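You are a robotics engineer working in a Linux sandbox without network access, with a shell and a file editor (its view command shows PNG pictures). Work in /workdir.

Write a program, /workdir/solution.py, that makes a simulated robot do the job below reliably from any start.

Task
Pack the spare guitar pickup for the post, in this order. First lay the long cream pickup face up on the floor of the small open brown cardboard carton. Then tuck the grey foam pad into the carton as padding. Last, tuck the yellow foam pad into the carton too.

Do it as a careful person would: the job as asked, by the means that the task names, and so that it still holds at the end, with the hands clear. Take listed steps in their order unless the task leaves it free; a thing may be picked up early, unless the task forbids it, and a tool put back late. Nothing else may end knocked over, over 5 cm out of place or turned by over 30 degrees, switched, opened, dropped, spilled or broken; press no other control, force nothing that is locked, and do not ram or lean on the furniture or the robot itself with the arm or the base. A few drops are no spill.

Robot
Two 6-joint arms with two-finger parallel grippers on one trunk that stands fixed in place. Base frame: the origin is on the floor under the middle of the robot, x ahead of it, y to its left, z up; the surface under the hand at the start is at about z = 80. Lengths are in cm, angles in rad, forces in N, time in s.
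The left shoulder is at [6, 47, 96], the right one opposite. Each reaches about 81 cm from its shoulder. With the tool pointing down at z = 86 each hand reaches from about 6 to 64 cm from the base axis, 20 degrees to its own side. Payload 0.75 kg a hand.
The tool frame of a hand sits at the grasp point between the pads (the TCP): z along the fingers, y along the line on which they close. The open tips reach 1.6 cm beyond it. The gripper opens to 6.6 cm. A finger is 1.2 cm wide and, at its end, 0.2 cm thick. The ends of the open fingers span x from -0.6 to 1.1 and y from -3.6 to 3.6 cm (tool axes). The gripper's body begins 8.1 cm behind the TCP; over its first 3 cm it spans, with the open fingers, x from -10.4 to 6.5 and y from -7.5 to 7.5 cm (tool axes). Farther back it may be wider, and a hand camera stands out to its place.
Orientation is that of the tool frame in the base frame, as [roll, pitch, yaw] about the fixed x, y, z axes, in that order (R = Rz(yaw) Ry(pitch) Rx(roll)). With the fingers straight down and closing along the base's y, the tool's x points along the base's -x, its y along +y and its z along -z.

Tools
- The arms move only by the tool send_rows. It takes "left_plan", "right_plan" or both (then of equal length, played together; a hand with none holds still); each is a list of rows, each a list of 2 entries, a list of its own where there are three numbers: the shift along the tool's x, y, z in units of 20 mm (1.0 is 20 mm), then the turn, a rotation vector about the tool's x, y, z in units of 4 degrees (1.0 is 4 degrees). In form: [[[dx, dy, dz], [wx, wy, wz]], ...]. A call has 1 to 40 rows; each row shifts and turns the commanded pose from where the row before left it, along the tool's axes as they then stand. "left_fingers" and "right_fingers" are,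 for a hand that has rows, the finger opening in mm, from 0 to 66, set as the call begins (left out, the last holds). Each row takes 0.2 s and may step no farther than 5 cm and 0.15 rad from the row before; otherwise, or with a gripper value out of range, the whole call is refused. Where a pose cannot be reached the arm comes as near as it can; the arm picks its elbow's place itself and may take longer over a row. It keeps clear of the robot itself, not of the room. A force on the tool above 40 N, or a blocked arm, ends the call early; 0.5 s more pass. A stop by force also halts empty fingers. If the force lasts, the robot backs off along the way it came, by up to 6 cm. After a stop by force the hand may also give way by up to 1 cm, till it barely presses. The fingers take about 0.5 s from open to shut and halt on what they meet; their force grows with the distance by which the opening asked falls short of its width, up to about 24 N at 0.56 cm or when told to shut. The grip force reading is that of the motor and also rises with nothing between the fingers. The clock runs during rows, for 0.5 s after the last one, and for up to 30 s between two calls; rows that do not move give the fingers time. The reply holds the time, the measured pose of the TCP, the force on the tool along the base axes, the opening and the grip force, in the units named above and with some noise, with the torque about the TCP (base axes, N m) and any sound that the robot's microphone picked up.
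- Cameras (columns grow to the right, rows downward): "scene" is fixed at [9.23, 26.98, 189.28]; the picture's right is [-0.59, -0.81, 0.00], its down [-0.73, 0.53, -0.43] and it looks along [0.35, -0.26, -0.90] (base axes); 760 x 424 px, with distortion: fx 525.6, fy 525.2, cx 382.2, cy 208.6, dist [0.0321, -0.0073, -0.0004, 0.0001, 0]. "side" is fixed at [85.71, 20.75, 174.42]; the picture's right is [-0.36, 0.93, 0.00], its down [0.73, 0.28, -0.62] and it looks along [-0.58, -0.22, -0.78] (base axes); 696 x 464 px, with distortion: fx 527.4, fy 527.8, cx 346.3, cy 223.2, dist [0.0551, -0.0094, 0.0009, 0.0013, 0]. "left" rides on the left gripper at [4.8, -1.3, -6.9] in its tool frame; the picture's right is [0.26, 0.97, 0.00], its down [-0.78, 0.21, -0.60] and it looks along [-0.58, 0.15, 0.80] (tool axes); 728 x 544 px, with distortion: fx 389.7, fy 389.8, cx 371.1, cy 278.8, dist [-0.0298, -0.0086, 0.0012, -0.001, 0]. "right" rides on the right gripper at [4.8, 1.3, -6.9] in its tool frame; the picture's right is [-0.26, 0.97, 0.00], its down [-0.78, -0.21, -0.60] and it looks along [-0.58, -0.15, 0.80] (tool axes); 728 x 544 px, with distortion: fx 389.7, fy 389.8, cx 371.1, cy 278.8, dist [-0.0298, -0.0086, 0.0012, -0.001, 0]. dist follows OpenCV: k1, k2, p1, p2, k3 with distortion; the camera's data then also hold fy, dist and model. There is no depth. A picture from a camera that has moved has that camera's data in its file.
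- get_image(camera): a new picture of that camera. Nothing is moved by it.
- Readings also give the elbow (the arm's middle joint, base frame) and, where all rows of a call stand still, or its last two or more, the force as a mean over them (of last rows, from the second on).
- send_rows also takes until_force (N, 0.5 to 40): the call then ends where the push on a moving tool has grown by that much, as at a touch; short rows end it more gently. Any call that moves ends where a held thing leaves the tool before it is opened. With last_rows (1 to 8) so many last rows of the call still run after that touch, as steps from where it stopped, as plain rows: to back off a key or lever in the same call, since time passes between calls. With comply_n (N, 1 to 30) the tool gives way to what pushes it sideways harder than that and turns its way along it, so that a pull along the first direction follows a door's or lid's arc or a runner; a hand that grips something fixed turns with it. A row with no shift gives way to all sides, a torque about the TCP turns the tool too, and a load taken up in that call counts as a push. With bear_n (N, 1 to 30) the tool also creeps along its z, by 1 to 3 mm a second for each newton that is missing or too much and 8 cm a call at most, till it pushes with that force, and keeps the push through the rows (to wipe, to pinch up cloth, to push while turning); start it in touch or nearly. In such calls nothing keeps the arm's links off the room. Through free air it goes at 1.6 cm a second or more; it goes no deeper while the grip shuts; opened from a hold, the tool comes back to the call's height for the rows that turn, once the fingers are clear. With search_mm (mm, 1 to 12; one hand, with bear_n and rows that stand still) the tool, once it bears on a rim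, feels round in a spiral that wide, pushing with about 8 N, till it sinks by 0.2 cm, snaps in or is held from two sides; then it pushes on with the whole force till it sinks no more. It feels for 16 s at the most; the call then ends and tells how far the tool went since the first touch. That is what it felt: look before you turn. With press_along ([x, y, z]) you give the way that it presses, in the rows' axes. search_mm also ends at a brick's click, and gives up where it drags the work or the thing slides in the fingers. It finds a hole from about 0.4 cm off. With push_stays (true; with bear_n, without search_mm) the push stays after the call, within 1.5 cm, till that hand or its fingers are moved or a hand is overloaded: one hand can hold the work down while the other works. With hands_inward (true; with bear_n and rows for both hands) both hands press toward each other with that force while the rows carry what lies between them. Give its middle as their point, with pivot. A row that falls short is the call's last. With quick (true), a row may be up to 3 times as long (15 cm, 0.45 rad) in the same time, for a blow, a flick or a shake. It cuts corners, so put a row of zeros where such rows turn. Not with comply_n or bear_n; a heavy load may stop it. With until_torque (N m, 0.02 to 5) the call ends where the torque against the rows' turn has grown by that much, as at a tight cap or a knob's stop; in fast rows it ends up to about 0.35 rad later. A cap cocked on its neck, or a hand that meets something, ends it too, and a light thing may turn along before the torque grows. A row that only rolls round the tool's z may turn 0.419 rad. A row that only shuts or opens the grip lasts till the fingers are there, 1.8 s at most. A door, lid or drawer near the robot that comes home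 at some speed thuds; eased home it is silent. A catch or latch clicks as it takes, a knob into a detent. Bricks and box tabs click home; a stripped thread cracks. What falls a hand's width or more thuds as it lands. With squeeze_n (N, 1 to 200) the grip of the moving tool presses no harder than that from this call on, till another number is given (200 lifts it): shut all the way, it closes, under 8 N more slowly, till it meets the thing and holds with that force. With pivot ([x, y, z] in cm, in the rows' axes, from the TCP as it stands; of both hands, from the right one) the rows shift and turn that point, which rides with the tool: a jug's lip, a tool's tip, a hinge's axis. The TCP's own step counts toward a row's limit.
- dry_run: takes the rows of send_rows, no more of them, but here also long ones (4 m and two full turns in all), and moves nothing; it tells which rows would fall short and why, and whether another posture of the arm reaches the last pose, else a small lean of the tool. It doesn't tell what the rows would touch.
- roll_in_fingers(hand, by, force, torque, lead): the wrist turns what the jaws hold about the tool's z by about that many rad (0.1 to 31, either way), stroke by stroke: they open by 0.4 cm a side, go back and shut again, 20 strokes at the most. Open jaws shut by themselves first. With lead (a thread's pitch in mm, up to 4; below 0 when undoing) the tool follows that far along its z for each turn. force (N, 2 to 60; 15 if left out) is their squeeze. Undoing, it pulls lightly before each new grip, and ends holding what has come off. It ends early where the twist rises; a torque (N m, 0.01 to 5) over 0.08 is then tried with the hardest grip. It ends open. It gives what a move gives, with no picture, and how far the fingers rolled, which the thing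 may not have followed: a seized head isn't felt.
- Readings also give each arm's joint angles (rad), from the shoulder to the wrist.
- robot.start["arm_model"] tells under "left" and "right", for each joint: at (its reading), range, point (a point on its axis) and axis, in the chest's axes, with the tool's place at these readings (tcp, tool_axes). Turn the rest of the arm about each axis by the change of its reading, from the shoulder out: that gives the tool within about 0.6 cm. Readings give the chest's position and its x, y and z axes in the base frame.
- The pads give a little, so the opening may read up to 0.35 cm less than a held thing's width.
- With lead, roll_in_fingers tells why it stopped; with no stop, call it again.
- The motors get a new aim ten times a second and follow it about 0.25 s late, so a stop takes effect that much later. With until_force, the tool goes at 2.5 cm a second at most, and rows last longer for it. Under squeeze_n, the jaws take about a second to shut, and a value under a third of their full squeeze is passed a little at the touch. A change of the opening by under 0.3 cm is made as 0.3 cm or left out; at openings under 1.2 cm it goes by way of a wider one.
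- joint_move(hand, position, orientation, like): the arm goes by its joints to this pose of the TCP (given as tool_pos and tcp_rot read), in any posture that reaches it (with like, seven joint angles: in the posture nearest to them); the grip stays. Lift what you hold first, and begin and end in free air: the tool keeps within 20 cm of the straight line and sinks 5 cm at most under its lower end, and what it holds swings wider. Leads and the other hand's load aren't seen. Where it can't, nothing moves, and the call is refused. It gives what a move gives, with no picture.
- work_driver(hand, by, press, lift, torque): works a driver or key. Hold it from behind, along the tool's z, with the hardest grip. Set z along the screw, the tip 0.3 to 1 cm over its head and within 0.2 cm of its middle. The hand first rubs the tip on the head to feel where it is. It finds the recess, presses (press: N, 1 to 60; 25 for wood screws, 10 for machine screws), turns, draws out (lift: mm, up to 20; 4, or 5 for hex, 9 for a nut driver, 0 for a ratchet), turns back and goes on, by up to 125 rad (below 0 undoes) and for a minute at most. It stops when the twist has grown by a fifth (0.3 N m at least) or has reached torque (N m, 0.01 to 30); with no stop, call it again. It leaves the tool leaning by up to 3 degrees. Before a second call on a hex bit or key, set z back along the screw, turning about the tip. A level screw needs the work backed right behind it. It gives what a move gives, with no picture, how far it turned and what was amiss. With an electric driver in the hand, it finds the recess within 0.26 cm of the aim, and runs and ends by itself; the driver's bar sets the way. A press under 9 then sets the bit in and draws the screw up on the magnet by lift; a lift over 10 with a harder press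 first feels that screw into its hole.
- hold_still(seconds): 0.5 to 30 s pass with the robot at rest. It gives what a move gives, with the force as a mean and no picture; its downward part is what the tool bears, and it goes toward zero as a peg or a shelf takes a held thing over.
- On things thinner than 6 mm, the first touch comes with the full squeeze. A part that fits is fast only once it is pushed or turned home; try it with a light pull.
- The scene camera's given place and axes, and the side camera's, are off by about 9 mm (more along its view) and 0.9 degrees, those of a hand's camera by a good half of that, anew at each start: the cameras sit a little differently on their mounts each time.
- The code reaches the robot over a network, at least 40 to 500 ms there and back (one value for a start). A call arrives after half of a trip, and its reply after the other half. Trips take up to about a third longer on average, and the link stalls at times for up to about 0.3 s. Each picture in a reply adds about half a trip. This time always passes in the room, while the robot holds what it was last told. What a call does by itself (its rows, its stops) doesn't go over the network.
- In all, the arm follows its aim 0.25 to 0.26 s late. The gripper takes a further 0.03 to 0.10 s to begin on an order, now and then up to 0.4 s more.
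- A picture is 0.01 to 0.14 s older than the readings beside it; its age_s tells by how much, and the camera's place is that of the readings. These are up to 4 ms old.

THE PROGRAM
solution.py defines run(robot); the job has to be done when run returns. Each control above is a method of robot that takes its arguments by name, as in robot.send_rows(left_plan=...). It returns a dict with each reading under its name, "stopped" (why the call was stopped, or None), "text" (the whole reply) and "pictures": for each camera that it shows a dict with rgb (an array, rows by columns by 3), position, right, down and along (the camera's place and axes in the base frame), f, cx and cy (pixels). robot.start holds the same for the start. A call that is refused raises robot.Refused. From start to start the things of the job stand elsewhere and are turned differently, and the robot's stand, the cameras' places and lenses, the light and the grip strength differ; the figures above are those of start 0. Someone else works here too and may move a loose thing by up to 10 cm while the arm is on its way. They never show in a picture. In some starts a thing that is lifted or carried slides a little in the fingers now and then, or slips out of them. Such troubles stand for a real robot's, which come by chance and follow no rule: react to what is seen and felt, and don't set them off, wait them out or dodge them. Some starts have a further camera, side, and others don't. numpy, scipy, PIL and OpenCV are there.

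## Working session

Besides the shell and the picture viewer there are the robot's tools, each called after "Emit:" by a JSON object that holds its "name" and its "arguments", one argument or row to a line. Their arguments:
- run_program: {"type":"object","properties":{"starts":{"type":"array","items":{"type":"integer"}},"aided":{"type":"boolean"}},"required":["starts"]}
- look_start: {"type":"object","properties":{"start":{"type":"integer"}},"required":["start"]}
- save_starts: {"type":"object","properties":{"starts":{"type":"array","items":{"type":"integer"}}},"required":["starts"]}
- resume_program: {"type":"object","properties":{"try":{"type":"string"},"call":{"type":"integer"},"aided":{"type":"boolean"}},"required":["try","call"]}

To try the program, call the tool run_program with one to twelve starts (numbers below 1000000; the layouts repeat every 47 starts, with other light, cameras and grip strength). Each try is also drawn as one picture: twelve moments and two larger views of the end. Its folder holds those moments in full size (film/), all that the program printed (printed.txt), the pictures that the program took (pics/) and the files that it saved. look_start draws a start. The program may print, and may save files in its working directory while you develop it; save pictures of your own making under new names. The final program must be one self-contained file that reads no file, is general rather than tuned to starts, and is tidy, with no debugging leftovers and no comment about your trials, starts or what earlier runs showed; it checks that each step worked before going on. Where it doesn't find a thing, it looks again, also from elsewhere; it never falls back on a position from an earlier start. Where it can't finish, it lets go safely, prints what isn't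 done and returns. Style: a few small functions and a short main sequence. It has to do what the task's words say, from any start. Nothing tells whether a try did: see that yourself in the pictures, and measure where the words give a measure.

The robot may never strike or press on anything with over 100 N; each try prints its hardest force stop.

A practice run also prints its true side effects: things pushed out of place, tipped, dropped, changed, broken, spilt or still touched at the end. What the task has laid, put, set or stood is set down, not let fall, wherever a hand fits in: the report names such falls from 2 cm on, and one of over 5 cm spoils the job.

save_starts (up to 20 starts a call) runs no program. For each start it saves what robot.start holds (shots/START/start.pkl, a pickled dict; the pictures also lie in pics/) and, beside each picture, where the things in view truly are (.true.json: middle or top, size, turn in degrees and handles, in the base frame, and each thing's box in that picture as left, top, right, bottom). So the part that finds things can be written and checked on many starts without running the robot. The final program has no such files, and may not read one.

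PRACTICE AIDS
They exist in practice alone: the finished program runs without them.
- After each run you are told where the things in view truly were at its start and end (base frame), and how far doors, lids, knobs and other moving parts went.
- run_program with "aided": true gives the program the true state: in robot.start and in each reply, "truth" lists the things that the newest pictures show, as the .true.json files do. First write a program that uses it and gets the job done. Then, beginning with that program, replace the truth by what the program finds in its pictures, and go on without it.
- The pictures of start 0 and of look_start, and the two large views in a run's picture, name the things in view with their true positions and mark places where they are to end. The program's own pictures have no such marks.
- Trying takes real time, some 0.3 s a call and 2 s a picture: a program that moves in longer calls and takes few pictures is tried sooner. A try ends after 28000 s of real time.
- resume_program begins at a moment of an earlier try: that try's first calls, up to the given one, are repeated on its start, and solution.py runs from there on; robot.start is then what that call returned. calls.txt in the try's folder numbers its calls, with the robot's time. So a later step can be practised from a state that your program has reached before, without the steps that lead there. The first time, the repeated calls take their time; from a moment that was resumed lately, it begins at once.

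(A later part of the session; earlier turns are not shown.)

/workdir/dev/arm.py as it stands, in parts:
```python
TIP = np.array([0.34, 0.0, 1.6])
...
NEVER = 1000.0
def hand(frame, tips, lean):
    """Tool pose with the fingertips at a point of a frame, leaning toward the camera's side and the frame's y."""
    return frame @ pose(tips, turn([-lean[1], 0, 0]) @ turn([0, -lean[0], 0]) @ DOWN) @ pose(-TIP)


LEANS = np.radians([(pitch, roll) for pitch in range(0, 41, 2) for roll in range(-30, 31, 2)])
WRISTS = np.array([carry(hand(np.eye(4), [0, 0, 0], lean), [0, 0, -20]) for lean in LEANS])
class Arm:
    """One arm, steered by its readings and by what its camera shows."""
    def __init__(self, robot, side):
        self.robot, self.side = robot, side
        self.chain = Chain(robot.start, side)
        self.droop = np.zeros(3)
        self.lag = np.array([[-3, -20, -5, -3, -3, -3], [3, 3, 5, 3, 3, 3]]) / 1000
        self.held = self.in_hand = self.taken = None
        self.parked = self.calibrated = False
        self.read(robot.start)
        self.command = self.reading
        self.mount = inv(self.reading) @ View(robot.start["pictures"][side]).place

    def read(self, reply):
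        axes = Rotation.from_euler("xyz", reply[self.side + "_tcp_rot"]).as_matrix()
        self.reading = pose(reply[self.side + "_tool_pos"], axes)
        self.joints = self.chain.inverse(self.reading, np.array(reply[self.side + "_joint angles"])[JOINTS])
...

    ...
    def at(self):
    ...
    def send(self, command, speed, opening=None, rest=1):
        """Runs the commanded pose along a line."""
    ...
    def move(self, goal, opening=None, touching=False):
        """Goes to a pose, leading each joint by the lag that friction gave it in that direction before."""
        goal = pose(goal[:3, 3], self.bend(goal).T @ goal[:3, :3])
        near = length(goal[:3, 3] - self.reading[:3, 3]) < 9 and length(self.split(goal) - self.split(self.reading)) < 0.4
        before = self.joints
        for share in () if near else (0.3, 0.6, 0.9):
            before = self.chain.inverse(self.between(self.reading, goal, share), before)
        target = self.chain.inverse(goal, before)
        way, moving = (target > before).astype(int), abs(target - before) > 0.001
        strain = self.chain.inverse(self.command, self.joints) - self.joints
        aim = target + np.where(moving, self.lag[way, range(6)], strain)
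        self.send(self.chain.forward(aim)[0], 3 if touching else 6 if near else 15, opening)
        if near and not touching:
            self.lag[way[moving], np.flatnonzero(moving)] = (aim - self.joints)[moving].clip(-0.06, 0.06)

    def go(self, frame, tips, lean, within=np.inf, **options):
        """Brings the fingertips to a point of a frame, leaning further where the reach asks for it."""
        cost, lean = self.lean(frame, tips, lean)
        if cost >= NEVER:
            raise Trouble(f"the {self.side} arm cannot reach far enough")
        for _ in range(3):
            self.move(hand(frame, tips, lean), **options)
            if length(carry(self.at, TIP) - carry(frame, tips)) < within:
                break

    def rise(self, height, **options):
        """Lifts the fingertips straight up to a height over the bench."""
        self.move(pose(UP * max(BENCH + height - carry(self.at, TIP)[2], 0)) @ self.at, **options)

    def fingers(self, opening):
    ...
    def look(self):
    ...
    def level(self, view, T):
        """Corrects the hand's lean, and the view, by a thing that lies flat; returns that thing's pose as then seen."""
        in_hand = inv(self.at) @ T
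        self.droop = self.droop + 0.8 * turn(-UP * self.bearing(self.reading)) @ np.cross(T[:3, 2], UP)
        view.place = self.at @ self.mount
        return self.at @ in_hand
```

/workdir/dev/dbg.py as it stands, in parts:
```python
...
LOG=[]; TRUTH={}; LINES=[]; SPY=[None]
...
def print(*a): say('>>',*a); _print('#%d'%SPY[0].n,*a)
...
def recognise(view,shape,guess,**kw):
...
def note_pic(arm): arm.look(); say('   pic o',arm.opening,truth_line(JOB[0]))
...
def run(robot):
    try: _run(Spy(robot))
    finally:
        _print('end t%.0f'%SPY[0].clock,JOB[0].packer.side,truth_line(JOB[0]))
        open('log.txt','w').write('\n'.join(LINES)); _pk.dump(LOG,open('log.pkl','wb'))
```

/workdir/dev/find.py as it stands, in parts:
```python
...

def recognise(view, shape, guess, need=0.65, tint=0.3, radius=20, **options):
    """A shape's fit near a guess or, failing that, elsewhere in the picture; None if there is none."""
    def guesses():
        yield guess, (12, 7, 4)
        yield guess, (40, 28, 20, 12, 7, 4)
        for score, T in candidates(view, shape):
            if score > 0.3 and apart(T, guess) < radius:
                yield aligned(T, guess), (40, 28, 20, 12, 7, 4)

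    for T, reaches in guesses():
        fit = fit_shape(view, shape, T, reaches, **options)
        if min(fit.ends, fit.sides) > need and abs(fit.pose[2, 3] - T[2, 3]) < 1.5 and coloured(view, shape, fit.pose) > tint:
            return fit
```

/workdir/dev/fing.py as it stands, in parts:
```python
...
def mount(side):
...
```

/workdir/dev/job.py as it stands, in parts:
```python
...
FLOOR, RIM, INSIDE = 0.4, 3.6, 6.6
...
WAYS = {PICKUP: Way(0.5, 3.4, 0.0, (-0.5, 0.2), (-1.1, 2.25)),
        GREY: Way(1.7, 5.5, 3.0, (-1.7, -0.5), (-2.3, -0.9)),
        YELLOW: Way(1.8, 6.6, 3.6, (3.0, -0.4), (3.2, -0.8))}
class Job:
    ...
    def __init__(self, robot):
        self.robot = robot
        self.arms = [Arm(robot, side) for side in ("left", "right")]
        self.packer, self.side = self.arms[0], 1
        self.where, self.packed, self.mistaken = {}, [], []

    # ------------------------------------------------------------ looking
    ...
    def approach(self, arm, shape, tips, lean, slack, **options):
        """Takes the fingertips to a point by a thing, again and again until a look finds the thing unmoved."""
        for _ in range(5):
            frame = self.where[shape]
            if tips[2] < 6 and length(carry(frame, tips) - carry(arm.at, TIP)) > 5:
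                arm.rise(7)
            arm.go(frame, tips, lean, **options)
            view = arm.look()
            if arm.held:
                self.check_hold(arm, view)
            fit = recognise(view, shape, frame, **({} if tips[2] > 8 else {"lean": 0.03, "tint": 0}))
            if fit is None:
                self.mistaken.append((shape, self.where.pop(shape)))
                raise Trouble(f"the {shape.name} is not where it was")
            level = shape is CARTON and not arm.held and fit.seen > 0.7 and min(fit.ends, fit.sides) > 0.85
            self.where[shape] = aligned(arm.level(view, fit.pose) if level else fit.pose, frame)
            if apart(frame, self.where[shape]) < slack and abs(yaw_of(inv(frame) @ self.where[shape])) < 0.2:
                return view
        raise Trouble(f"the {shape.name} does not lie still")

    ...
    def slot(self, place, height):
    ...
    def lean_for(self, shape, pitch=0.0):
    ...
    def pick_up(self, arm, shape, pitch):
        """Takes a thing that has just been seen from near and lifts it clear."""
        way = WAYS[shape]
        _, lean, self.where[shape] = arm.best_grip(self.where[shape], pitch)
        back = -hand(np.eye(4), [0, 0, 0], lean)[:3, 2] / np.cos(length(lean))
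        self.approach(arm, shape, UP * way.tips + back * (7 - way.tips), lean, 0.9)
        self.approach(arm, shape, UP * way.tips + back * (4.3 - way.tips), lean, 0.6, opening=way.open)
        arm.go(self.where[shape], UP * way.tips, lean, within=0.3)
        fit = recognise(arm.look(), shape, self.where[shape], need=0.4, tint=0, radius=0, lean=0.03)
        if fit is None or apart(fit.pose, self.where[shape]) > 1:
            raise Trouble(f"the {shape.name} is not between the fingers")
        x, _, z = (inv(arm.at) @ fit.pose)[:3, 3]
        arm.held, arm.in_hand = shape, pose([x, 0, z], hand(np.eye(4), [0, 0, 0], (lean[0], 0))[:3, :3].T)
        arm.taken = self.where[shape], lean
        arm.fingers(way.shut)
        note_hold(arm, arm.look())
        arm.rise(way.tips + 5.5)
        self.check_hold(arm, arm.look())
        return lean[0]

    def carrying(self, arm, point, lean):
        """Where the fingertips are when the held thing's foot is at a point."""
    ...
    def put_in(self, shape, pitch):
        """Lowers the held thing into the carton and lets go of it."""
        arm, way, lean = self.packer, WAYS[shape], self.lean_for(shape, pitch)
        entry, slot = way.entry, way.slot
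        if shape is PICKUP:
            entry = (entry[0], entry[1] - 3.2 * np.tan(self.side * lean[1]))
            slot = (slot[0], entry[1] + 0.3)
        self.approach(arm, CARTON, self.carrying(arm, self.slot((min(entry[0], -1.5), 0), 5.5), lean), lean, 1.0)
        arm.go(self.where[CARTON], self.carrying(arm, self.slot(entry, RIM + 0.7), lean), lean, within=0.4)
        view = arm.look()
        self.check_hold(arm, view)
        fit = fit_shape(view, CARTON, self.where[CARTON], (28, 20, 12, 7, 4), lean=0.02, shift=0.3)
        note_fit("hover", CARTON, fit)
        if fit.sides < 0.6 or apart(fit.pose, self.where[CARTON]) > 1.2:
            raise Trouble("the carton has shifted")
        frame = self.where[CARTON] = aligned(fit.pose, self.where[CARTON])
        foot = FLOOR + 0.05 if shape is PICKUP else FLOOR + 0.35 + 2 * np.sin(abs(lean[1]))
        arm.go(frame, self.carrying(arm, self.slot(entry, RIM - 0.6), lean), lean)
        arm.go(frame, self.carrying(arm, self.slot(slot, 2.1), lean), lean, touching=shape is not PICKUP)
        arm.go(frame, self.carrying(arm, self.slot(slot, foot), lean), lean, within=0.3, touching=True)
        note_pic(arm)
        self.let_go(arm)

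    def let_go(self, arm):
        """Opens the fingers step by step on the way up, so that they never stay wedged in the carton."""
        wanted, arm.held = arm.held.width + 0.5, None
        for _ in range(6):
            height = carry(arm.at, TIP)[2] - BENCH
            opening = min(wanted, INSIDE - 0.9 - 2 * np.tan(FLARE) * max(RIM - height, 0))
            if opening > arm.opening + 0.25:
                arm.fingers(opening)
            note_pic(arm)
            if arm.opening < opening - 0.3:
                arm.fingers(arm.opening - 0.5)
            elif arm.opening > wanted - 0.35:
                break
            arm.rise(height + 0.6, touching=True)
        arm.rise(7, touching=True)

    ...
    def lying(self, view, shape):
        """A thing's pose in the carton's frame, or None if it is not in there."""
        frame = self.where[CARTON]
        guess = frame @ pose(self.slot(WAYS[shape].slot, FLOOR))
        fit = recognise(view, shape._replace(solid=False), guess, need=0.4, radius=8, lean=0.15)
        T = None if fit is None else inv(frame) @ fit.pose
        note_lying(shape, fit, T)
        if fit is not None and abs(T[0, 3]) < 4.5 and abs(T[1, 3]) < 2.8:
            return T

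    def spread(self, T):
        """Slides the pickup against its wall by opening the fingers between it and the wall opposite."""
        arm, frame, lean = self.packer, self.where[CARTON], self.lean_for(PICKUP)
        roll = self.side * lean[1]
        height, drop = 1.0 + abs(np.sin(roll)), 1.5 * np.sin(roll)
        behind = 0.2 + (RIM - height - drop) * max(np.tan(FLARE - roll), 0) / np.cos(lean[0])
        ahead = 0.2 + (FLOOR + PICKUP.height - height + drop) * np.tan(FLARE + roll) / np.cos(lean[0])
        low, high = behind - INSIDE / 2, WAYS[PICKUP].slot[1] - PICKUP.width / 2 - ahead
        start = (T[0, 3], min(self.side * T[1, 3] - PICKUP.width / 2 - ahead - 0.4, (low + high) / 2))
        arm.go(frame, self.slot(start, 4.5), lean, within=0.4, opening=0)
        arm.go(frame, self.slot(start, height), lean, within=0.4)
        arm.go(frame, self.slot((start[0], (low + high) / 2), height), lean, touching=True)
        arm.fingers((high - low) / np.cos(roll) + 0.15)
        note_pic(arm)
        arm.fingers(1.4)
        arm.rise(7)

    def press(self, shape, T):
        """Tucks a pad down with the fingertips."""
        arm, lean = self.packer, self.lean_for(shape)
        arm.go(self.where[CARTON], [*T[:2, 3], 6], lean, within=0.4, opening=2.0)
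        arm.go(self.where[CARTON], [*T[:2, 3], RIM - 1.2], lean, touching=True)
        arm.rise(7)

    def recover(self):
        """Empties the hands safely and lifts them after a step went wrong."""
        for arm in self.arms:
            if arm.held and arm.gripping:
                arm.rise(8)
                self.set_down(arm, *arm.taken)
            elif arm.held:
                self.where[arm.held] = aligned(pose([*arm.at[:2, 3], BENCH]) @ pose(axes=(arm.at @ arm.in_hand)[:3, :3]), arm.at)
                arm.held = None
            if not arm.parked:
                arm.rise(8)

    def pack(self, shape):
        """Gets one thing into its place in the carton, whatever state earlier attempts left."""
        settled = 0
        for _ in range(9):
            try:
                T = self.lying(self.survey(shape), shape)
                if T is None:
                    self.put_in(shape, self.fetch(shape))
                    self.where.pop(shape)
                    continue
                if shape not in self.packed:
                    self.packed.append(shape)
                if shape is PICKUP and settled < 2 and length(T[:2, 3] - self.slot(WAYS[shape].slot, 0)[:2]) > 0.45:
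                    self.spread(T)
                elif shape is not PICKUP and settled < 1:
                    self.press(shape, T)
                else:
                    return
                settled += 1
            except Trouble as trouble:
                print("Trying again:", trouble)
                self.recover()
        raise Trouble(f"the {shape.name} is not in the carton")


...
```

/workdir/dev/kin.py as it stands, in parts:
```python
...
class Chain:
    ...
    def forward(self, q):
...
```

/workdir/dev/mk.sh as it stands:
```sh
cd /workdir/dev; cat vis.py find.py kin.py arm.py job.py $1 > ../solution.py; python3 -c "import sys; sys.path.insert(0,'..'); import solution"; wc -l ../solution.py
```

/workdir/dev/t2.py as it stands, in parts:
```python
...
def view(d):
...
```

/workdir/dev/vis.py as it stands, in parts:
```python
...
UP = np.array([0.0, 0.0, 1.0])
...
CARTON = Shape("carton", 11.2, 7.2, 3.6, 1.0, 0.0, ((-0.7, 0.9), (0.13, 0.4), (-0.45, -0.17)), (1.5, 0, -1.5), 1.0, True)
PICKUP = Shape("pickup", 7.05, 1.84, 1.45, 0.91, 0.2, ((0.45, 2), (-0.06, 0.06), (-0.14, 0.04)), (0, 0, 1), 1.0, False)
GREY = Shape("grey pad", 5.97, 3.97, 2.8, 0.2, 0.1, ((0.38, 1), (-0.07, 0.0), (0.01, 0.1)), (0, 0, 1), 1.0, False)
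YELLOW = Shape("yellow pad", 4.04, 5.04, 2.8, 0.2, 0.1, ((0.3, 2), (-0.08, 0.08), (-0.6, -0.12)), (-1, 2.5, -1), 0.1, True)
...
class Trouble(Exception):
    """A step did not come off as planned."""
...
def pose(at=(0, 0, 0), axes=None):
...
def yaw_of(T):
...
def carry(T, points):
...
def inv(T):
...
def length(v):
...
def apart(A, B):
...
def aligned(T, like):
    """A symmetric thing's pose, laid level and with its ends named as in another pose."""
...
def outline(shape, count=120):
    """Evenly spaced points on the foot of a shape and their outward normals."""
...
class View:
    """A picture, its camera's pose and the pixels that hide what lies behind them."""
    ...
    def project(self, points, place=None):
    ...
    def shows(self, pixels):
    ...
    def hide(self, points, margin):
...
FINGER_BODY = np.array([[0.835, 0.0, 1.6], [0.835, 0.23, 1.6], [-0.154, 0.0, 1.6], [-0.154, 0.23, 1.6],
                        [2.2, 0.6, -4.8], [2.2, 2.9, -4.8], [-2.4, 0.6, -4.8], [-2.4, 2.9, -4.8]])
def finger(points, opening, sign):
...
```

```bash
cd /workdir/runs; awk -F'[# ]' '$2>=66 && $2<=81' 007_start13/log.txt | grep -v ' to \[' | cut -c1-190; awk -F'[# ]' '$2>=130 && $2<=137' 007_start13/log.txt | cut -c1-190; echo; awk -F'[# ]' '$2>=100' 007_start11/log.txt | sed 's/TRUTH.*| yell/yell/' | cut -c1-190; awk -F'[# ]' '$2>=112 && $2<=131' 007_start19/log.txt | grep fit | cut -c1-150; cd ../dev; python3 pics.py 3 0.68 007_start13 80 007_start19 121 130 007_start11 $(grep -E ' pic o|lying' ../runs/007_start11/log.txt | tail -5 | sed -n '1p;3p;5p' | cut -d' ' -f1 | tr -d '#')
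```

```text
#68 t106    fit rec grey pad [30.94  8.84 79.82] yaw 100 tilt 0.4 e1.00 s1.00 seen1.00 col1.00
#68 t106 == pick_up right grey pad 
#70 t108    fit rec grey pad [30.92  8.84 79.84] yaw 100 tilt 0.4 e1.00 s1.00 seen1.00 col1.00
#72 t109    fit rec grey pad [30.86  8.85 79.84] yaw 100 tilt 0.7 e1.00 s1.00 seen1.00 col0.90
#74 t111    fit rec grey pad [30.87  8.8  79.92] yaw 100 tilt 1.1 e1.00 s0.98 seen0.94 col0.43
#76 t112    hold grey pad [0.02 0.13 0.12] [ 3. -1.  1.] e0.94 s0.61 col0.21 in_hand [0.71 0.   3.28] true [0.47 0.07 1.69] 
#78 t115    hold grey pad [ 0.25  0.07 -0.13] [ 5. -4.  3.] e0.85 s0.53 col0.18 in_hand [0.71 0.   3.28] true [ 0.43 -0.01  1.7 ] 
#78 t115 == put_in grey pad 
#80 t118    hold grey pad [-0.18  0.22  0.25] [ 2.  1. -1.] e0.83 s0.87 col0.21 in_hand [0.71 0.   3.28] true [ 0.47 -0.05  1.76] 
#80 t118    fit rec carton None
#80 t118 >> Trying again: the carton is not where it was
#80 t118 == recover
#81 t119 == set_down right  
#130 t189    r to [30.83  8.97 81.56] err [ 0.24  0.46 -0.14] rot 1.1 tilt 12 F [-4. -6.  4.] o 5.5 0.0
#131 t190    r to [30.83  8.97 81.56] err [0.12 0.21 1.15] rot 1.5 tilt 12 F [13. 29. -5.] o 5.5 0.0
#132 t190    fit rec grey pad [30.69  8.99 79.85] yaw 101 tilt 1.4 e1.00 s1.00 seen1.00 col0.48
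#134 t192    hold grey pad [ 0.13 -0.05 -0.02] [ 3. -0.  4.] e1.00 s0.83 col0.13 in_hand [1.13 0.   4.34] true [ 0.69 -0.21  2.92] 
#135 t194    r to [30.92  8.99 87.2 ] err [-0.03 -0.33 -0.56] rot 0.9 tilt 13 F [-2. -2. -8.] o 3.0 0.0
#136 t194 >> Trying again: the grey pad is not in the fingers
#136 t194 == recover
#137 t195    r to [30.9   8.66 88.  ] err [-0.   -0.04 -0.33] rot 0.2 tilt 12 F [ 0.  0. -9.] o 3.0 0.0
#137 t195 == survey grey pad

#100 t141    hold yellow pad [-0.09  0.31 -0.12] [1. 2. 1.] e0.85 s0.79 col0.93 in_hand [0.51 0.   3.45] true [ 0.78 -0.07  2.14] 
#100 t141    fit rec carton [ 48.28 -10.59  80.06] yaw 115 tilt 0.3 e1.00 s1.00 seen0.51 col0.68
#101 t143    r to [47.31 -7.61 86.21] err [ 0.3  -0.18 -0.44] rot 0.3 tilt 2 F [-23. -22.  -3.] o 3.47 1.7
#102 t144    r to [47.31 -7.61 86.21] err [-0.01 -0.12 -0.42] rot 0.7 tilt 2 F [20. 16.  0.] o 3.47 2.0
#103 t146    r to [47.31 -7.61 86.21] err [-0.12 -0.06 -0.49] rot 0.9 tilt 2 F [14. 13. -1.] o 3.47 2.1
#104 t146    hold yellow pad [-0.33  0.62  0.05] [ 1. 14.  0.] e0.66 s0.62 col0.96 in_hand [0.51 0.   3.45] true [ 0.84 -0.01  2.1 ] 
#104 t146    fit hover carton [ 48.06 -10.69  80.07] yaw 115 tilt 0.1 e0.00 s1.00 seen0.22
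#105 t147    r to [47.1  -7.71 84.92] err [-0.06  0.   -0.41] rot 0.3 tilt 2 F [26. 24. -1.] o 3.47 2.2
#106 t149    r to [47.38 -7.36 84.02] err [0.31 0.42 0.07] rot 1.0 tilt 2 F [-17. -14.  -0.] o 3.47 1.7
#107 t151    r to [47.38 -7.36 82.67] err [ 0.12 -0.21 -0.36] rot 0.4 tilt 2 F [-5. -4.  5.] o 3.47 2.1
#108 t153    r to [47.38 -7.36 82.67] err [0.07 0.23 0.42] rot 0.6 tilt 2 F [ -5.  -4. -10.] o 3.47 1.4
#109 t155    r to [47.38 -7.36 82.67] err [ 0.03 -0.1  -0.34] rot 0.5 tilt 2 F [-5. -4.  4.] o 3.47 2.4
#110 t155    pic o 3.47 yell [ 2.98 -0.79] z81.9 yaw2 top83.4 
#110 t155 == let_go right
#112 t157    pic o 4.65 yell [ 3.07 -0.61] z82.3 yaw4 top83.9 
#113 t160    r to [47.39 -7.47 82.93] err [0.17 0.18 0.49] rot 0.8 tilt 2 F [ 3.  3. -7.] o 4.68 0.9
#115 t161    pic o 5.58 yell [ 3.09 -0.73] z83.2 yaw3 top84.8 
#116 t164    r to [47.61 -7.24 87.  ] err [0.18 0.19 0.49] rot 0.6 tilt 2 F [-3. -3. -9.] o 5.58 0.2
#116 t164 == survey yellow pad
#117 t166    r to [ 49.34 -13.41  90.07] err [ 0.03 -0.05  0.22] rot 0.7 tilt 0 F [25. 20.  2.] o 6.57 0.1
#118 t166    fit rec carton [ 49.41 -10.04  80.27] yaw 113 tilt 11.9 e0.92 s0.94 seen1.00 col0.78
#118 t166    fit rec yellow pad [47.08 -7.39 81.64] yaw 113 tilt 18.3 e0.92 s0.85 seen1.00 col0.83
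#118 t166    lying yellow pad (array([ 3.63, -0.79,  1.52]), array([ -3., -18.,   0.])) droop [ 0.81 10.8   0.  ] yell [ 3.18 -0.77] z83.2 yaw2 top84.9 
#118 t166 == press yellow pad 
#119 t169    r to [47.08 -7.39 86.13] err [ 0.01 -0.08  0.65] rot 0.2 tilt 0 F [16. 15.  1.] o 2.01 0.0
#120 t170    r to [47.08 -7.39 86.13] err [ 0.   -0.   -0.01] rot 0.3 tilt 0 F [-2. -3.  4.] o 2.01 0.0
#121 t173    r to [47.08 -7.39 82.53] err [0.01 0.09 0.32] rot 0.2 tilt 0 F [2. 0. 8.] o 1.98 0.0
#122 t175    r to [47.09 -7.3  87.  ] err [-0.11 -0.07 -0.67] rot 0.6 tilt 0 F [-2. -2. -9.] o 2.01 0.0
#122 t175 == survey yellow pad
#123 t177    r to [ 48.92 -13.81  90.13] err [0.16 0.2  0.35] rot 0.7 tilt 0 F [19. 14. -1.] o 6.6 0.1
#124 t177    fit rec carton [ 47.18 -11.19  80.01] yaw 113 tilt 8.8 e1.00 s1.00 seen1.00 col0.72
#124 t177    fit rec yellow pad [48.34 -7.23 80.86] yaw 118 tilt 12.8 e1.00 s1.00 seen1.00 col1.00
#124 t177    lying yellow pad (array([ 3.08, -1.16,  0.83]), array([-13.,   3.,   5.])) droop [-0.55  3.93  0.  ] yell [ 3.17 -0.83] z82.2 yaw3 top84.1 
#125 t181    r to [ 23.98 -50.   100.  ] err [0.05 0.36 0.28] rot 2.0 tilt 0 F [12. -0.  4.] o 6.6 0.1
#115 t154    fit rec carton [ 41.72 -21.67  80.45] yaw -14 tilt 6.4 e0.92 s0.97 seen1.00 col0.59
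#115 t154    fit rec yellow pad None
#121 t163    fit rec yellow pad None
#124 t167    fit rec carton [ 41.34 -22.59  80.31] yaw -14 tilt 1.8 e0.96 s0.97 seen1.00 col0.60
#124 t167    fit rec yellow pad None
#130 t177    fit rec yellow pad None
```

View /tmp/m1.png

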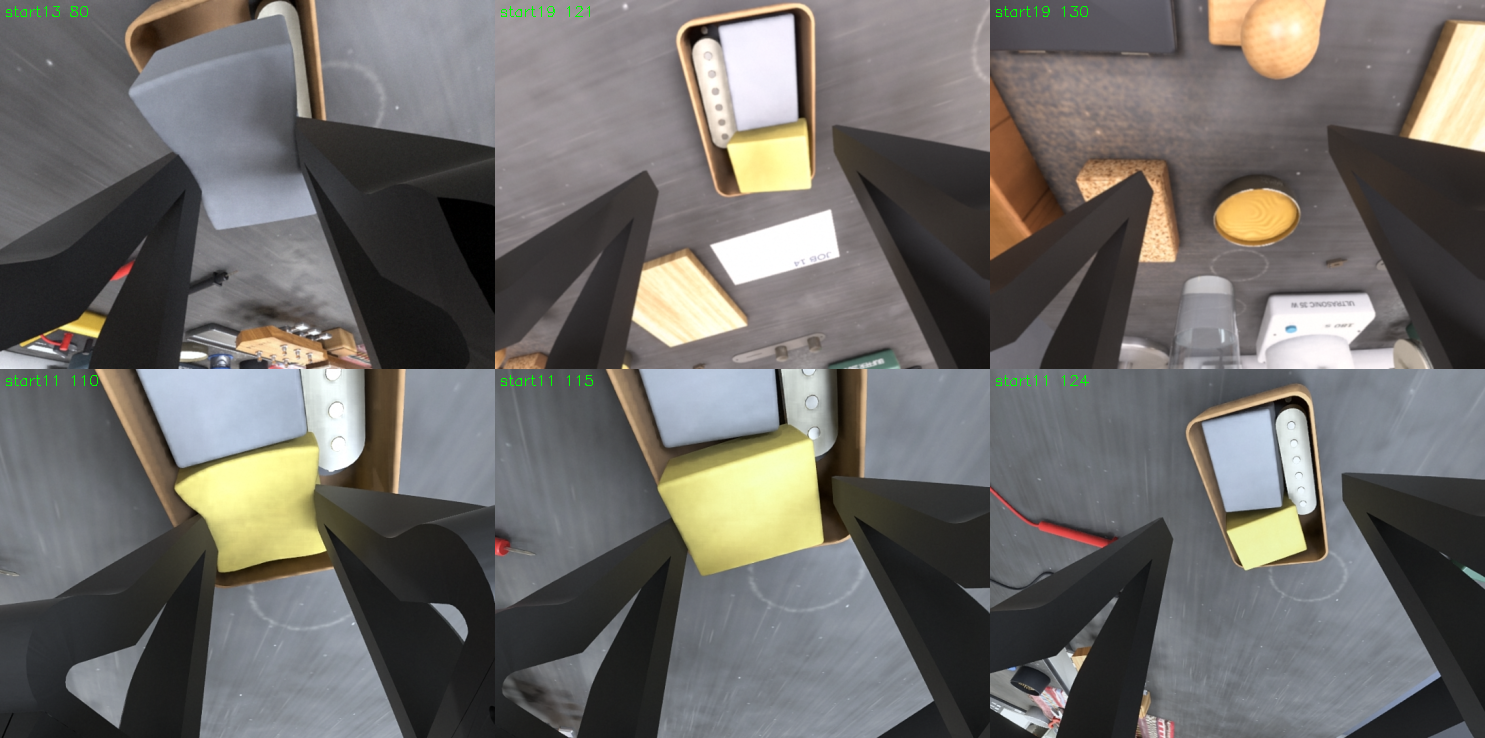

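```bash
cd /workdir/dev; cat > t7.py <<'E'
import pickle
src=''.join(open(f).read() for f in ('vis.py','find.py','kin.py','arm.py','job.py')); exec(src)
s=pickle.load(open('../shots/0/start.pkl','rb'))
class R: start=s
a=Arm(R,'right'); pic=s['pictures']['right']
def seen(shape,point,pitch,roll=0):
    way=WAYS[shape]; lean=(pitch,roll); at=hand(np.eye(4),np.array(point)+[0,0,way.tips],lean)
    v=View(pic,at@a.mount)
    for sg in (1,-1): v.hide(carry(at,finger(FINGER_BODY,way.shut or 1.7,sg)),4)
    T=pose(point); ring=outline(shape._replace(length=shape.length+(1.4 if shape is PICKUP else .4)),24)[0]
    v.hide(carry(T,np.vstack([ring,ring+UP*shape.height])),6)
    ring,n=outline(CARTON); facing=((v.place[:3,3]-ring)*n).sum(1)>0
    ok=v.shows(v.project(ring+UP*np.where(facing,0,3.6)[:,None]))
    return '%2d,%2d,%2d,%2d'%tuple(ok[m].sum() for m in (n[:,0]<-.7,n[:,0]>.7,n[:,1]<-.7,n[:,1]>.7))
print('A,B,-v,+v of 24,24,36,36')
for point in ([-1.5,0,5.5],[-4,0,7],[-7,0,9],[-1,5,7],[-1,-5,7],[-2,6,10],[-2,-6,10],[1,6,9],[1,-6,9],[2,0,9],[1,4,7],[1,-4,7]):
    print('%-12s'%point,' || '.join(' | '.join(seen(sh,point,p) for p in (0,.2,.45)) for sh in (GREY,YELLOW)))
E
python3 t7.py
```

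```text
A,B,-v,+v of 24,24,36,36
[-1.5, 0, 5.5] 17, 0, 6,19 |  2, 0, 8,19 |  1, 0,11,23 || 17,21,10,18 |  2, 0,10,13 |  1, 0,12,15
[-4, 0, 7]    1, 2, 0,14 | 23, 0, 0,18 |  3, 0, 2,24 || 23,22, 5, 4 | 24, 0, 2, 8 |  3, 0, 5,10
[-7, 0, 9]    0,20, 2, 5 |  0, 0, 0,11 | 24, 0, 1,24 ||  0,23,10, 0 |  0, 0, 0, 0 | 24, 0, 2, 2
[-1, 5, 7]   24, 0,26, 6 |  8, 0,31, 6 |  0, 2,36, 7 || 24, 0,26,12 |  8, 0,30,11 |  0, 1,36,12
[-1, -5, 7]   0, 0, 6,26 |  0, 1, 4,27 |  0,14, 4,23 ||  0, 0,11,24 |  0, 0, 9,25 |  0,12,10,23
[-2, 6, 10]  24, 0,27, 4 | 16, 0,35, 8 |  2, 2,38, 8 || 24, 0,27,10 | 15, 0,34,15 |  2, 1,38,15
[-2, -6, 10]  3, 0, 5,30 |  0, 9, 4,28 |  0,20, 4,20 ||  3, 0,10,28 |  0, 6,10,27 |  0,16,10,20
[1, 6, 9]     8, 0,36, 9 |  0,10,37, 8 |  0, 7,29, 8 ||  8, 0,36,15 |  0, 6,37,14 |  0, 8,29,14
[1, -6, 9]    0,11, 6,23 |  0,22, 4,18 |  0,21, 4,12 ||  0, 8,11,23 |  0,18,10,18 |  0,18, 9,12
[2, 0, 9]     0, 0,10,23 |  0, 1,10,20 |  0, 1, 8,14 ||  0, 0,14,10 |  0, 0,13,10 |  0, 0,13, 9
[1, 4, 7]     2, 0,32, 6 |  0, 0,35, 6 |  0, 3,32, 6 ||  2, 0,32,12 |  0, 0,34,10 |  0, 1,32,11
[1, -4, 7]    0, 1, 5,24 |  0, 8, 4,21 |  0,15, 4,17 ||  0, 0, 9,22 |  0, 6, 8,21 |  0,11, 8,17
```

```bash
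cd /workdir/dev; cat > ed.py <<'E'
def sub(f,a,b):
    s=open(f).read(); assert s.count(a)==1,(f,a,s.count(a)); open(f,'w').write(s.replace(a,b))
def between(f,a,b,new):
    s=open(f).read(); i=s.index(a); j=s.index(b,i) if b else len(s); open(f,'w').write(s[:i]+new+s[j:])
E
python3 - <<'E'
from ed import *
sub('arm.py','''LEANS = np''','''def backward(lean):
    """The way back along the fingers, per unit of height."""
    axis = hand(np.eye(4), [0, 0, 0], lean)[:3, 2]
    return axis / axis[2]


LEANS = np''')
between('arm.py','    def go(','    def rise(','''    def go(self, frame, tips, lean, within=np.inf, **options):
        """Brings the fingertips to a point of a frame, leaning further where the reach asks for it."""
        cost, lean = self.lean(frame, tips, lean)
        if cost >= NEVER:
            raise Trouble(f"the {self.side} arm cannot reach far enough")
        self.move(hand(frame, tips, lean), **options)
        for _ in range(2):
            if length(carry(self.at, TIP) - carry(frame, tips)) > within:
                self.move(hand(frame, tips + 1.5 * backward(lean), lean))
                self.move(hand(frame, tips, lean), **options)

''')
sub('arm.py','self.parked = self.calibrated = False','self.parked = self.calibrated = self.levelled = False')
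sub('arm.py','''        view.place = self.at @ self.mount
''','''        view.place, self.levelled = self.at @ self.mount, True
''')
sub('find.py','radius=20, **options','radius=20, above=1.5, **options')
sub('find.py','abs(fit.pose[2, 3] - T[2, 3]) < 1.5','-1.5 < fit.pose[2, 3] - T[2, 3] < above')
between('job.py','            level = shape is CARTON','        raise Trouble(f"the {shape.name} does not lie still")','''            clear = fit.seen > 0.7 and min(fit.ends, fit.sides) > 0.85 and not arm.held
            level = shape is CARTON and clear and not (self.padded and arm.levelled)
            T = aligned(arm.level(view, fit.pose) if level else fit.pose, frame)
            still = apart(frame, T) < slack and abs(yaw_of(inv(frame) @ T)) < 0.2
            if not (still and arm.held):
                self.where[shape] = T
            if still:
                return view
''')
sub('job.py','''            fit = recognise(view, shape, frame, **({} if tips[2] > 8 else {"lean": 0.03, "tint": 0}))
''','''            loose = tips[2] > 8 and not (shape is CARTON and (arm.held or self.padded and arm.levelled))
            fit = recognise(view, shape, frame, need=0.55 if shape is CARTON else 0.65, **({} if loose else {"lean": 0.015, "tint": 0}))
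''')
sub('job.py','''        self.where, self.packed, self.mistaken = {}, [], []
''','''        self.where, self.packed, self.mistaken, self.padded = {}, [], [], False
''')
between('job.py','        back = -hand(','        arm.held, arm.in_hand =','''        self.approach(arm, shape, UP * way.tips + backward(lean) * (7 - way.tips), lean, 0.9)
        self.approach(arm, shape, UP * way.tips + backward(lean) * (4.3 - way.tips), lean, 0.6, opening=way.open)
        arm.go(self.where[shape], UP * way.tips, lean, within=0.45)
        fit = recognise(arm.look(), shape, self.where[shape], need=0.4, tint=0, radius=0, lean=0.015)
        if fit is None or length(carry(inv(fit.pose) @ arm.at, TIP) - UP * way.tips) > 0.85:
            raise Trouble(f"the {shape.name} is not between the fingers")
        x, _, z = (inv(arm.at) @ fit.pose)[:3, 3]
''')
between('job.py','        self.approach(arm, CARTON, self.carrying(arm, self.slot((min','        view = arm.look()','''        beside = np.array([-1.7, 4.5 * np.sign(arm.mount[1, 3]), RIM]) + 4.5 * backward(lean)
        self.approach(arm, CARTON, beside, lean, 0.9)
        arm.go(self.where[CARTON], self.carrying(arm, self.slot(entry, RIM + 1.0), lean), lean, within=0.6)
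''')
sub('job.py','''        arm.go(frame, self.carrying(arm, self.slot(entry, RIM - 0.6), lean), lean)
''','''        self.padded = shape is not PICKUP
        arm.go(frame, self.carrying(arm, self.slot(entry, RIM - 0.8), lean), lean)
''')
sub('job.py','self.slot(slot, foot), lean), lean, within=0.3, touching=True)','self.slot(slot, foot), lean), lean, touching=True)')
sub('job.py','INSIDE - 0.9 - 2','INSIDE - 0.55 - 2')
sub('job.py','''            if arm.opening < opening - 0.3:
                arm.fingers(arm.opening - 0.5)
            elif arm.opening > wanted - 0.35:
                break
            arm.rise(height + 0.6, touching=True)
''','''            if arm.opening < opening - 0.15:
                arm.fingers(arm.opening - 0.35)
            if arm.opening > wanted - 0.5:
                break
            arm.rise(height + 0.5, touching=True)
''')
sub('job.py','need=0.4, radius=8, lean=0.15)','need=0.4, radius=8, above=4.0, lean=0.15)')
between('job.py','    def press(','    def recover(','''    def press(self, shape, T):
        """Tucks a pad down with the fingertips, toward the side that stands highest."""
        arm, frame, lean = self.packer, self.where[CARTON], self.lean_for(shape)
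        place = np.clip(T[:2, 3] + np.clip(4 * T[2, :2], -0.7, 0.7), [-4, -1.1], [4, 1.1])
        arm.go(frame, [*place, 6.5], lean, opening=2.4)
        arm.go(frame, [*place, 4.5], lean)
        arm.go(frame, [*place, RIM - 1.6], lean, touching=True)
        note_pic(arm)
        arm.rise(7)

''')
sub('job.py','elif shape is not PICKUP and settled < 1:','elif shape is not PICKUP and settled < 3 and carry(T, outline(shape)[0] + UP * shape.height)[:, 2].max() > RIM:')
sub('job.py','arm.go(frame, self.slot(start, 4.5), lean, within=0.4, opening=0)','arm.go(frame, self.slot(start, 4.5), lean, opening=0)')
sub('job.py','arm.go(frame, self.slot(start, height), lean, within=0.4)','arm.go(frame, self.slot(start, height), lean, within=0.6)')
sub('arm.py','''        self.send(self.chain.forward(aim)[0], 3 if touching else 6 if near else 15, opening)
''','''        q0 = self.joints
        self.send(self.chain.forward(aim)[0], 3 if touching else 6 if near else 15, opening)
        MOVES.append((self.side, q0, before, target, aim, self.joints, near, touching, self.held is not None, self.reading[:3, 3], self.chain.forward(self.joints)[1]))
''')
sub('dbg.py','LOG=[];','LOG=[]; MOVES=[];')
sub('dbg.py',"_pk.dump(LOG,open('log.pkl','wb'))","_pk.dump(LOG,open('log.pkl','wb')); _pk.dump(MOVES,open('moves.pkl','wb'))")
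E
sh mk.sh dbg.py
```

```text
920 ../solution.py
```

Emit:
{"name": "run_program", "arguments": {
  "starts": [13,11,4,16],
  "aided": true
}}

```text
start 13: the program ran to its end; ended at 194 s after 134 calls; force stops 0; side effects: none; picture: runs/008_start13/film.png
truly, at the start (base frame, cm): cream spare pickup middle [35.5, -29.2, 80.7], turned 130.0 degrees; screw box top [45.7, -1.3, 80.4], turned 65.0 degrees; grey foam cleaning pad middle [47.9, 16.4, 81.4]; open screw carton middle [45.7, -1.3, 81.8], turned 65.0 degrees; yellow foam wax applicator middle [38.9, -20.2, 81.4]; nine volt battery middle [31.5, -0.8, 80.8], turned -90.0 degrees; third tuning peg middle [59.8, 26.7, 83.3], turned to 0.0 degrees (shut 0.0, open 360.0); third string post middle [62.9, 26.7, 85.7], turned to 0.0 degrees (shut 0.0, open 360.0); second tuning peg middle [59.8, 30.1, 83.3], turned to 0.0 degrees (shut 0.0, open 360.0); black test probe middle [64.5, 13.0, 80.6], turned -90.0 degrees; red test probe middle [64.5, 5.0, 80.6], turned -90.0 degrees; white index card middle [58.0, -19.0, 80.0], turned -90.0 degrees; second string post middle [62.9, 30.1, 85.7], turned to 0.0 degrees (shut 0.0, open 360.0); first tuning peg middle [59.8, 33.5, 83.3], turned to 0.0 degrees (shut 0.0, open 360.0); sixth string post middle [67.1, 26.7, 85.7], turned to -0.0 degrees (shut 0.0, open 360.0); first string post middle [62.9, 33.5, 85.7], turned to 0.0 degrees (shut 0.0, open 360.0)
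truly, at the end (base frame, cm): cream spare pickup middle [44.0, -2.2, 81.1], turned -109.0 degrees; screw box top [46.5, -2.0, 80.4], turned 71.0 degrees; grey foam cleaning pad middle [46.5, -4.3, 81.8]; open screw carton middle [46.5, -2.0, 81.8], turned 71.0 degrees; yellow foam wax applicator middle [48.3, 0.6, 81.9]; rubber stamp middle [55.0, -51.0, 83.9], turned -90.0 degrees; ink pad lid middle [53.5, -61.5, 81.4], turned to -0.0 degrees (shut 0.0, open 115.0); black ink pad middle [53.7, -61.5, 80.6], turned -90.0 degrees
truly, parts that move: third tuning peg turns from 0 (shut) to 360 (open) degrees: 0 at the start, 0 to 0 on the way, 0 at the end; third string post turns from 0 (shut) to 360 (open) degrees: 0 at the start, 0 to 0 on the way, 0 at the end; second tuning peg turns from 0 (shut) to 360 (open) degrees: 0 at the start, 0 to 0 on the way, 0 at the end; second string post turns from 0 (shut) to 360 (open) degrees: 0 at the start, 0 to 0 on the way, 0 at the end; first tuning peg turns from 0 (shut) to 360 (open) degrees: 0 at the start, 0 to 0 on the way, 0 at the end; sixth string post turns from 0 (shut) to 360 (open) degrees: -0 at the start, -0 to -0 on the way, -0 at the end; first string post turns from 0 (shut) to 360 (open) degrees: 0 at the start, 0 to 0 on the way, 0 at the end; ink pad lid turns from 0 (shut) to 115 (open) degrees: -0 at the start, -0 to -0 on the way, -0 at the end
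end t194 right TRUTH carton [46.5 -2. ] 71 z81.8 | pick [-1.   2.3] z81.1 yaw0 top81.9 0 | grey [-2.17 -0.75] z81.8 yaw2 top83.2  | yell [ 3.04 -0.86] z81.9 yaw0 top83.4

start 11: the program ran to its end; ended at 190 s after 128 calls; force stops 0; side effects: none; picture: runs/008_start11/film.png
truly, at the start (base frame, cm): cream spare pickup middle [34.3, -38.8, 80.7], turned 117.0 degrees; screw box top [48.2, -10.4, 80.4], turned -62.0 degrees; grey foam cleaning pad middle [36.7, 0.6, 81.4]; open screw carton middle [48.2, -10.4, 81.8], turned -62.0 degrees; yellow foam wax applicator middle [44.1, -40.4, 81.4]; first tuning peg middle [59.8, 28.5, 83.3], turned to 0.0 degrees (shut 0.0, open 360.0); cork-faced neck rest middle [65.0, 40.0, 81.8], turned -90.0 degrees; second tuning peg middle [59.8, 25.1, 83.3], turned to 0.0 degrees (shut 0.0, open 360.0); third tuning peg middle [59.8, 21.7, 83.3], turned to 0.0 degrees (shut 0.0, open 360.0); rubber stamp middle [55.0, -56.0, 83.9], turned -90.0 degrees; maple finish sample middle [62.0, -38.0, 80.6], turned -86.0 degrees; sixth tuning peg middle [70.2, 21.7, 83.3], turned to -0.0 degrees (shut 0.0, open 360.0); white index card middle [58.0, -24.0, 80.0], turned -90.0 degrees
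truly, at the end (base frame, cm): cream spare pickup middle [46.4, -12.3, 81.1], turned -61.0 degrees; screw box top [47.8, -10.3, 80.4], turned -62.0 degrees; grey foam cleaning pad middle [36.7, 0.6, 81.4]; open screw carton middle [47.8, -10.3, 81.8], turned -62.0 degrees; yellow foam wax applicator middle [46.9, -7.6, 82.6]; rubber stamp middle [55.0, -56.0, 83.9], turned -90.0 degrees; ink pad lid middle [53.5, -66.5, 81.4], turned to -0.0 degrees (shut 0.0, open 115.0); black ink pad middle [53.7, -66.5, 80.6], turned -90.0 degrees; maple finish sample middle [62.0, -38.0, 80.6], turned -86.0 degrees
truly, parts that move: first tuning peg turns from 0 (shut) to 360 (open) degrees: 0 at the start, 0 to 0 on the way, 0 at the end; second tuning peg turns from 0 (shut) to 360 (open) degrees: 0 at the start, 0 to 0 on the way, 0 at the end; third tuning peg turns from 0 (shut) to 360 (open) degrees: 0 at the start, 0 to 0 on the way, 0 at the end; sixth tuning peg turns from 0 (shut) to 360 (open) degrees: -0 at the start, -0 to -0 on the way, -0 at the end; ink pad lid turns from 0 (shut) to 115 (open) degrees: -0 at the start, -0 to -0 on the way, -0 at the end; control plate tone knob turns from 0 (shut) to 300 (open) degrees: 0 at the start, 0 to 0 on the way, 0 at the end; control plate volume knob turns from 0 (shut) to 300 (open) degrees: 0 at the start, 0 to 0 on the way, 0 at the end; third string post turns from 0 (shut) to 360 (open) degrees: 0 at the start, 0 to 0 on the way, 0 at the end
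end t190 right TRUTH carton [ 47.8 -10.3] 118 z81.8 | pick [-1.11  2.18] z81.1 yaw1 top81.9 0 | yell [ 2.81 -0.47] z82.6 yaw-13 top84.7

start 4: the program ran to its end; ended at 211 s after 157 calls; force stops 0; side effects: none; picture: runs/008_start4/film.png
truly, at the start (base frame, cm): cream spare pickup middle [30.5, -1.5, 80.7], turned -141.0 degrees; screw box top [47.9, 15.5, 80.4], turned -65.0 degrees; grey foam cleaning pad middle [30.4, 26.8, 81.4]; open screw carton middle [47.9, 15.5, 81.8], turned -65.0 degrees; yellow foam wax applicator middle [46.7, -13.9, 81.4]; nine volt battery middle [31.5, 15.9, 80.8], turned -90.0 degrees; white index card middle [58.0, -14.0, 80.0], turned -90.0 degrees; maple finish sample middle [62.0, -28.0, 80.6], turned -86.0 degrees; red test probe middle [64.5, 10.0, 80.6], turned -90.0 degrees; third tuning peg middle [59.8, 31.7, 83.3], turned to 0.0 degrees (shut 0.0, open 360.0); third string post middle [62.9, 31.7, 85.7], turned to 0.0 degrees (shut 0.0, open 360.0)
truly, at the end (base frame, cm): cream spare pickup middle [45.5, 15.8, 81.1], turned -66.0 degrees; screw box top [47.9, 15.8, 80.4], turned -64.0 degrees; grey foam cleaning pad middle [48.0, 18.3, 81.8]; open screw carton middle [47.9, 15.8, 81.8], turned -64.0 degrees; yellow foam wax applicator middle [49.9, 13.3, 82.6]; ink pad lid middle [53.5, -56.5, 81.4], turned to -0.0 degrees (shut 0.0, open 115.0); rubber stamp middle [55.0, -46.0, 83.9], turned -90.0 degrees; black ink pad middle [53.7, -56.5, 80.6], turned -90.0 degrees; nine volt battery middle [31.5, 15.9, 80.8], turned -90.0 degrees; first tuning peg middle [59.8, 38.5, 83.3], turned to 0.0 degrees (shut 0.0, open 360.0); second tuning peg middle [59.8, 35.1, 83.3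], turned to 0.0 degrees (shut 0.0, open 360.0); third tuning peg middle [59.8, 31.7, 83.3], turned to 0.0 degrees (shut 0.0, open 360.0); second string post middle [62.9, 35.1, 85.7], turned to 0.0 degrees (shut 0.0, open 360.0)
truly, parts that move: third tuning peg turns from 0 (shut) to 360 (open) degrees: 0 at the start, 0 to 0 on the way, 0 at the end; third string post turns from 0 (shut) to 360 (open) degrees: 0 at the start, 0 to 0 on the way, 0 at the end; first tuning peg turns from 0 (shut) to 360 (open) degrees: 0 at the start, 0 to 0 on the way, 0 at the end; second tuning peg turns from 0 (shut) to 360 (open) degrees: 0 at the start, 0 to 0 on the way, 0 at the end; first string post turns from 0 (shut) to 360 (open) degrees: 0 at the start, 0 to 0 on the way, 0 at the end; second string post turns from 0 (shut) to 360 (open) degrees: 0 at the start, 0 to 0 on the way, 0 at the end; ink pad lid turns from 0 (shut) to 115 (open) degrees: -0 at the start, -0 to -0 on the way, -0 at the end; sixth string post turns from 0 (shut) to 360 (open) degrees: -0 at the start, -0 to -0 on the way, -0 at the end
#99 Trying again: the yellow pad is not where it was
end t211 left TRUTH carton [47.9 15.8] -64 z81.8 | pick [-1.05  2.16] z81.1 yaw-2 top81.9 0 | grey [-2.2  -1.19] z81.8 yaw1 top83.2  | yell [ 3.12 -0.7 ] z82.6 yaw3 top84.5

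start 16: the program ran to its end; ended at 436 s after 261 calls; force stops 0; side effects: none; picture: runs/008_start16/film.png
truly, at the start (base frame, cm): cream spare pickup middle [40.3, -18.1, 80.7], turned -14.0 degrees; screw box top [54.8, -1.7, 80.4], turned 103.0 degrees; grey foam cleaning pad middle [43.8, -10.0, 81.4]; open screw carton middle [54.8, -1.7, 81.8], turned 103.0 degrees; yellow foam wax applicator middle [34.4, -26.5, 81.4]; nine volt battery middle [36.5, -4.3, 80.8], turned -90.0 degrees; third tuning peg middle [64.8, 26.7, 83.3], turned to 0.0 degrees (shut 0.0, open 360.0); red test probe middle [69.5, 5.0, 80.6], turned -90.0 degrees; third string post middle [67.9, 26.7, 85.7], turned to 0.0 degrees (shut 0.0, open 360.0); black test probe middle [69.5, 13.0, 80.6], turned -90.0 degrees; second tuning peg middle [64.8, 30.1, 83.3], turned to 0.0 degrees (shut 0.0, open 360.0); second string post middle [67.9, 30.1, 85.7], turned to 0.0 degrees (shut 0.0, open 360.0); first tuning peg middle [64.8, 33.5, 83.3], turned to 0.0 degrees (shut 0.0, open 360.0)
truly, at the end (base frame, cm): cream spare pickup middle [52.5, -3.3, 81.1], turned 101.0 degrees; screw box top [54.6, -2.0, 80.4], turned 101.0 degrees; grey foam cleaning pad middle [43.7, -10.0, 81.4]; open screw carton middle [54.6, -2.0, 81.8], turned 101.0 degrees; yellow foam wax applicator middle [34.4, -26.5, 81.4]; rubber stamp middle [60.0, -51.0, 83.9], turned -90.0 degrees; ink pad lid middle [58.5, -61.5, 81.4], turned to -0.0 degrees (shut 0.0, open 115.0); black ink pad middle [58.7, -61.5, 80.6], turned -90.0 degrees
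truly, parts that move: third tuning peg turns from 0 (shut) to 360 (open) degrees: 0 at the start, 0 to 0 on the way, 0 at the end; third string post turns from 0 (shut) to 360 (open) degrees: 0 at the start, 0 to 0 on the way, 0 at the end; second tuning peg turns from 0 (shut) to 360 (open) degrees: 0 at the start, 0 to 0 on the way, 0 at the end; second string post turns from 0 (shut) to 360 (open) degrees: 0 at the start, 0 to 0 on the way, 0 at the end; first tuning peg turns from 0 (shut) to 360 (open) degrees: 0 at the start, 0 to 0 on the way, 0 at the end; ink pad lid turns from 0 (shut) to 115 (open) degrees: -0 at the start, -0 to -0 on the way, -0 at the end; first string post turns from 0 (shut) to 360 (open) degrees: 0 at the start, 0 to 0 on the way, 0 at the end; control plate tone knob turns from 0 (shut) to 300 (open) degrees: 0 at the start, 0 to 0 on the way, 0 at the end
#26 Trying again: the right arm stopped: stopped in row 6 (right hand): the held thing left the tool; the commanded pose is now the measured one
#85 Trying again: the carton is not where it was
#114 Trying again: the carton is nowhere to be seen
#135 Trying again: the carton is nowhere to be seen
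#156 Trying again: the carton is nowhere to be seen
#177 Trying again: the carton is nowhere to be seen
#198 Trying again: the carton is nowhere to be seen
#219 Trying again: the carton is nowhere to be seen
#240 Trying again: the carton is nowhere to be seen
#261 Trying again: the carton is nowhere to be seen
#261 Not done: the grey pad is not in the carton
end t436 right TRUTH carton [54.6 -2. ] 101 z81.8 | pick [-0.88  2.31] z81.1 yaw-0 top81.9 0
```

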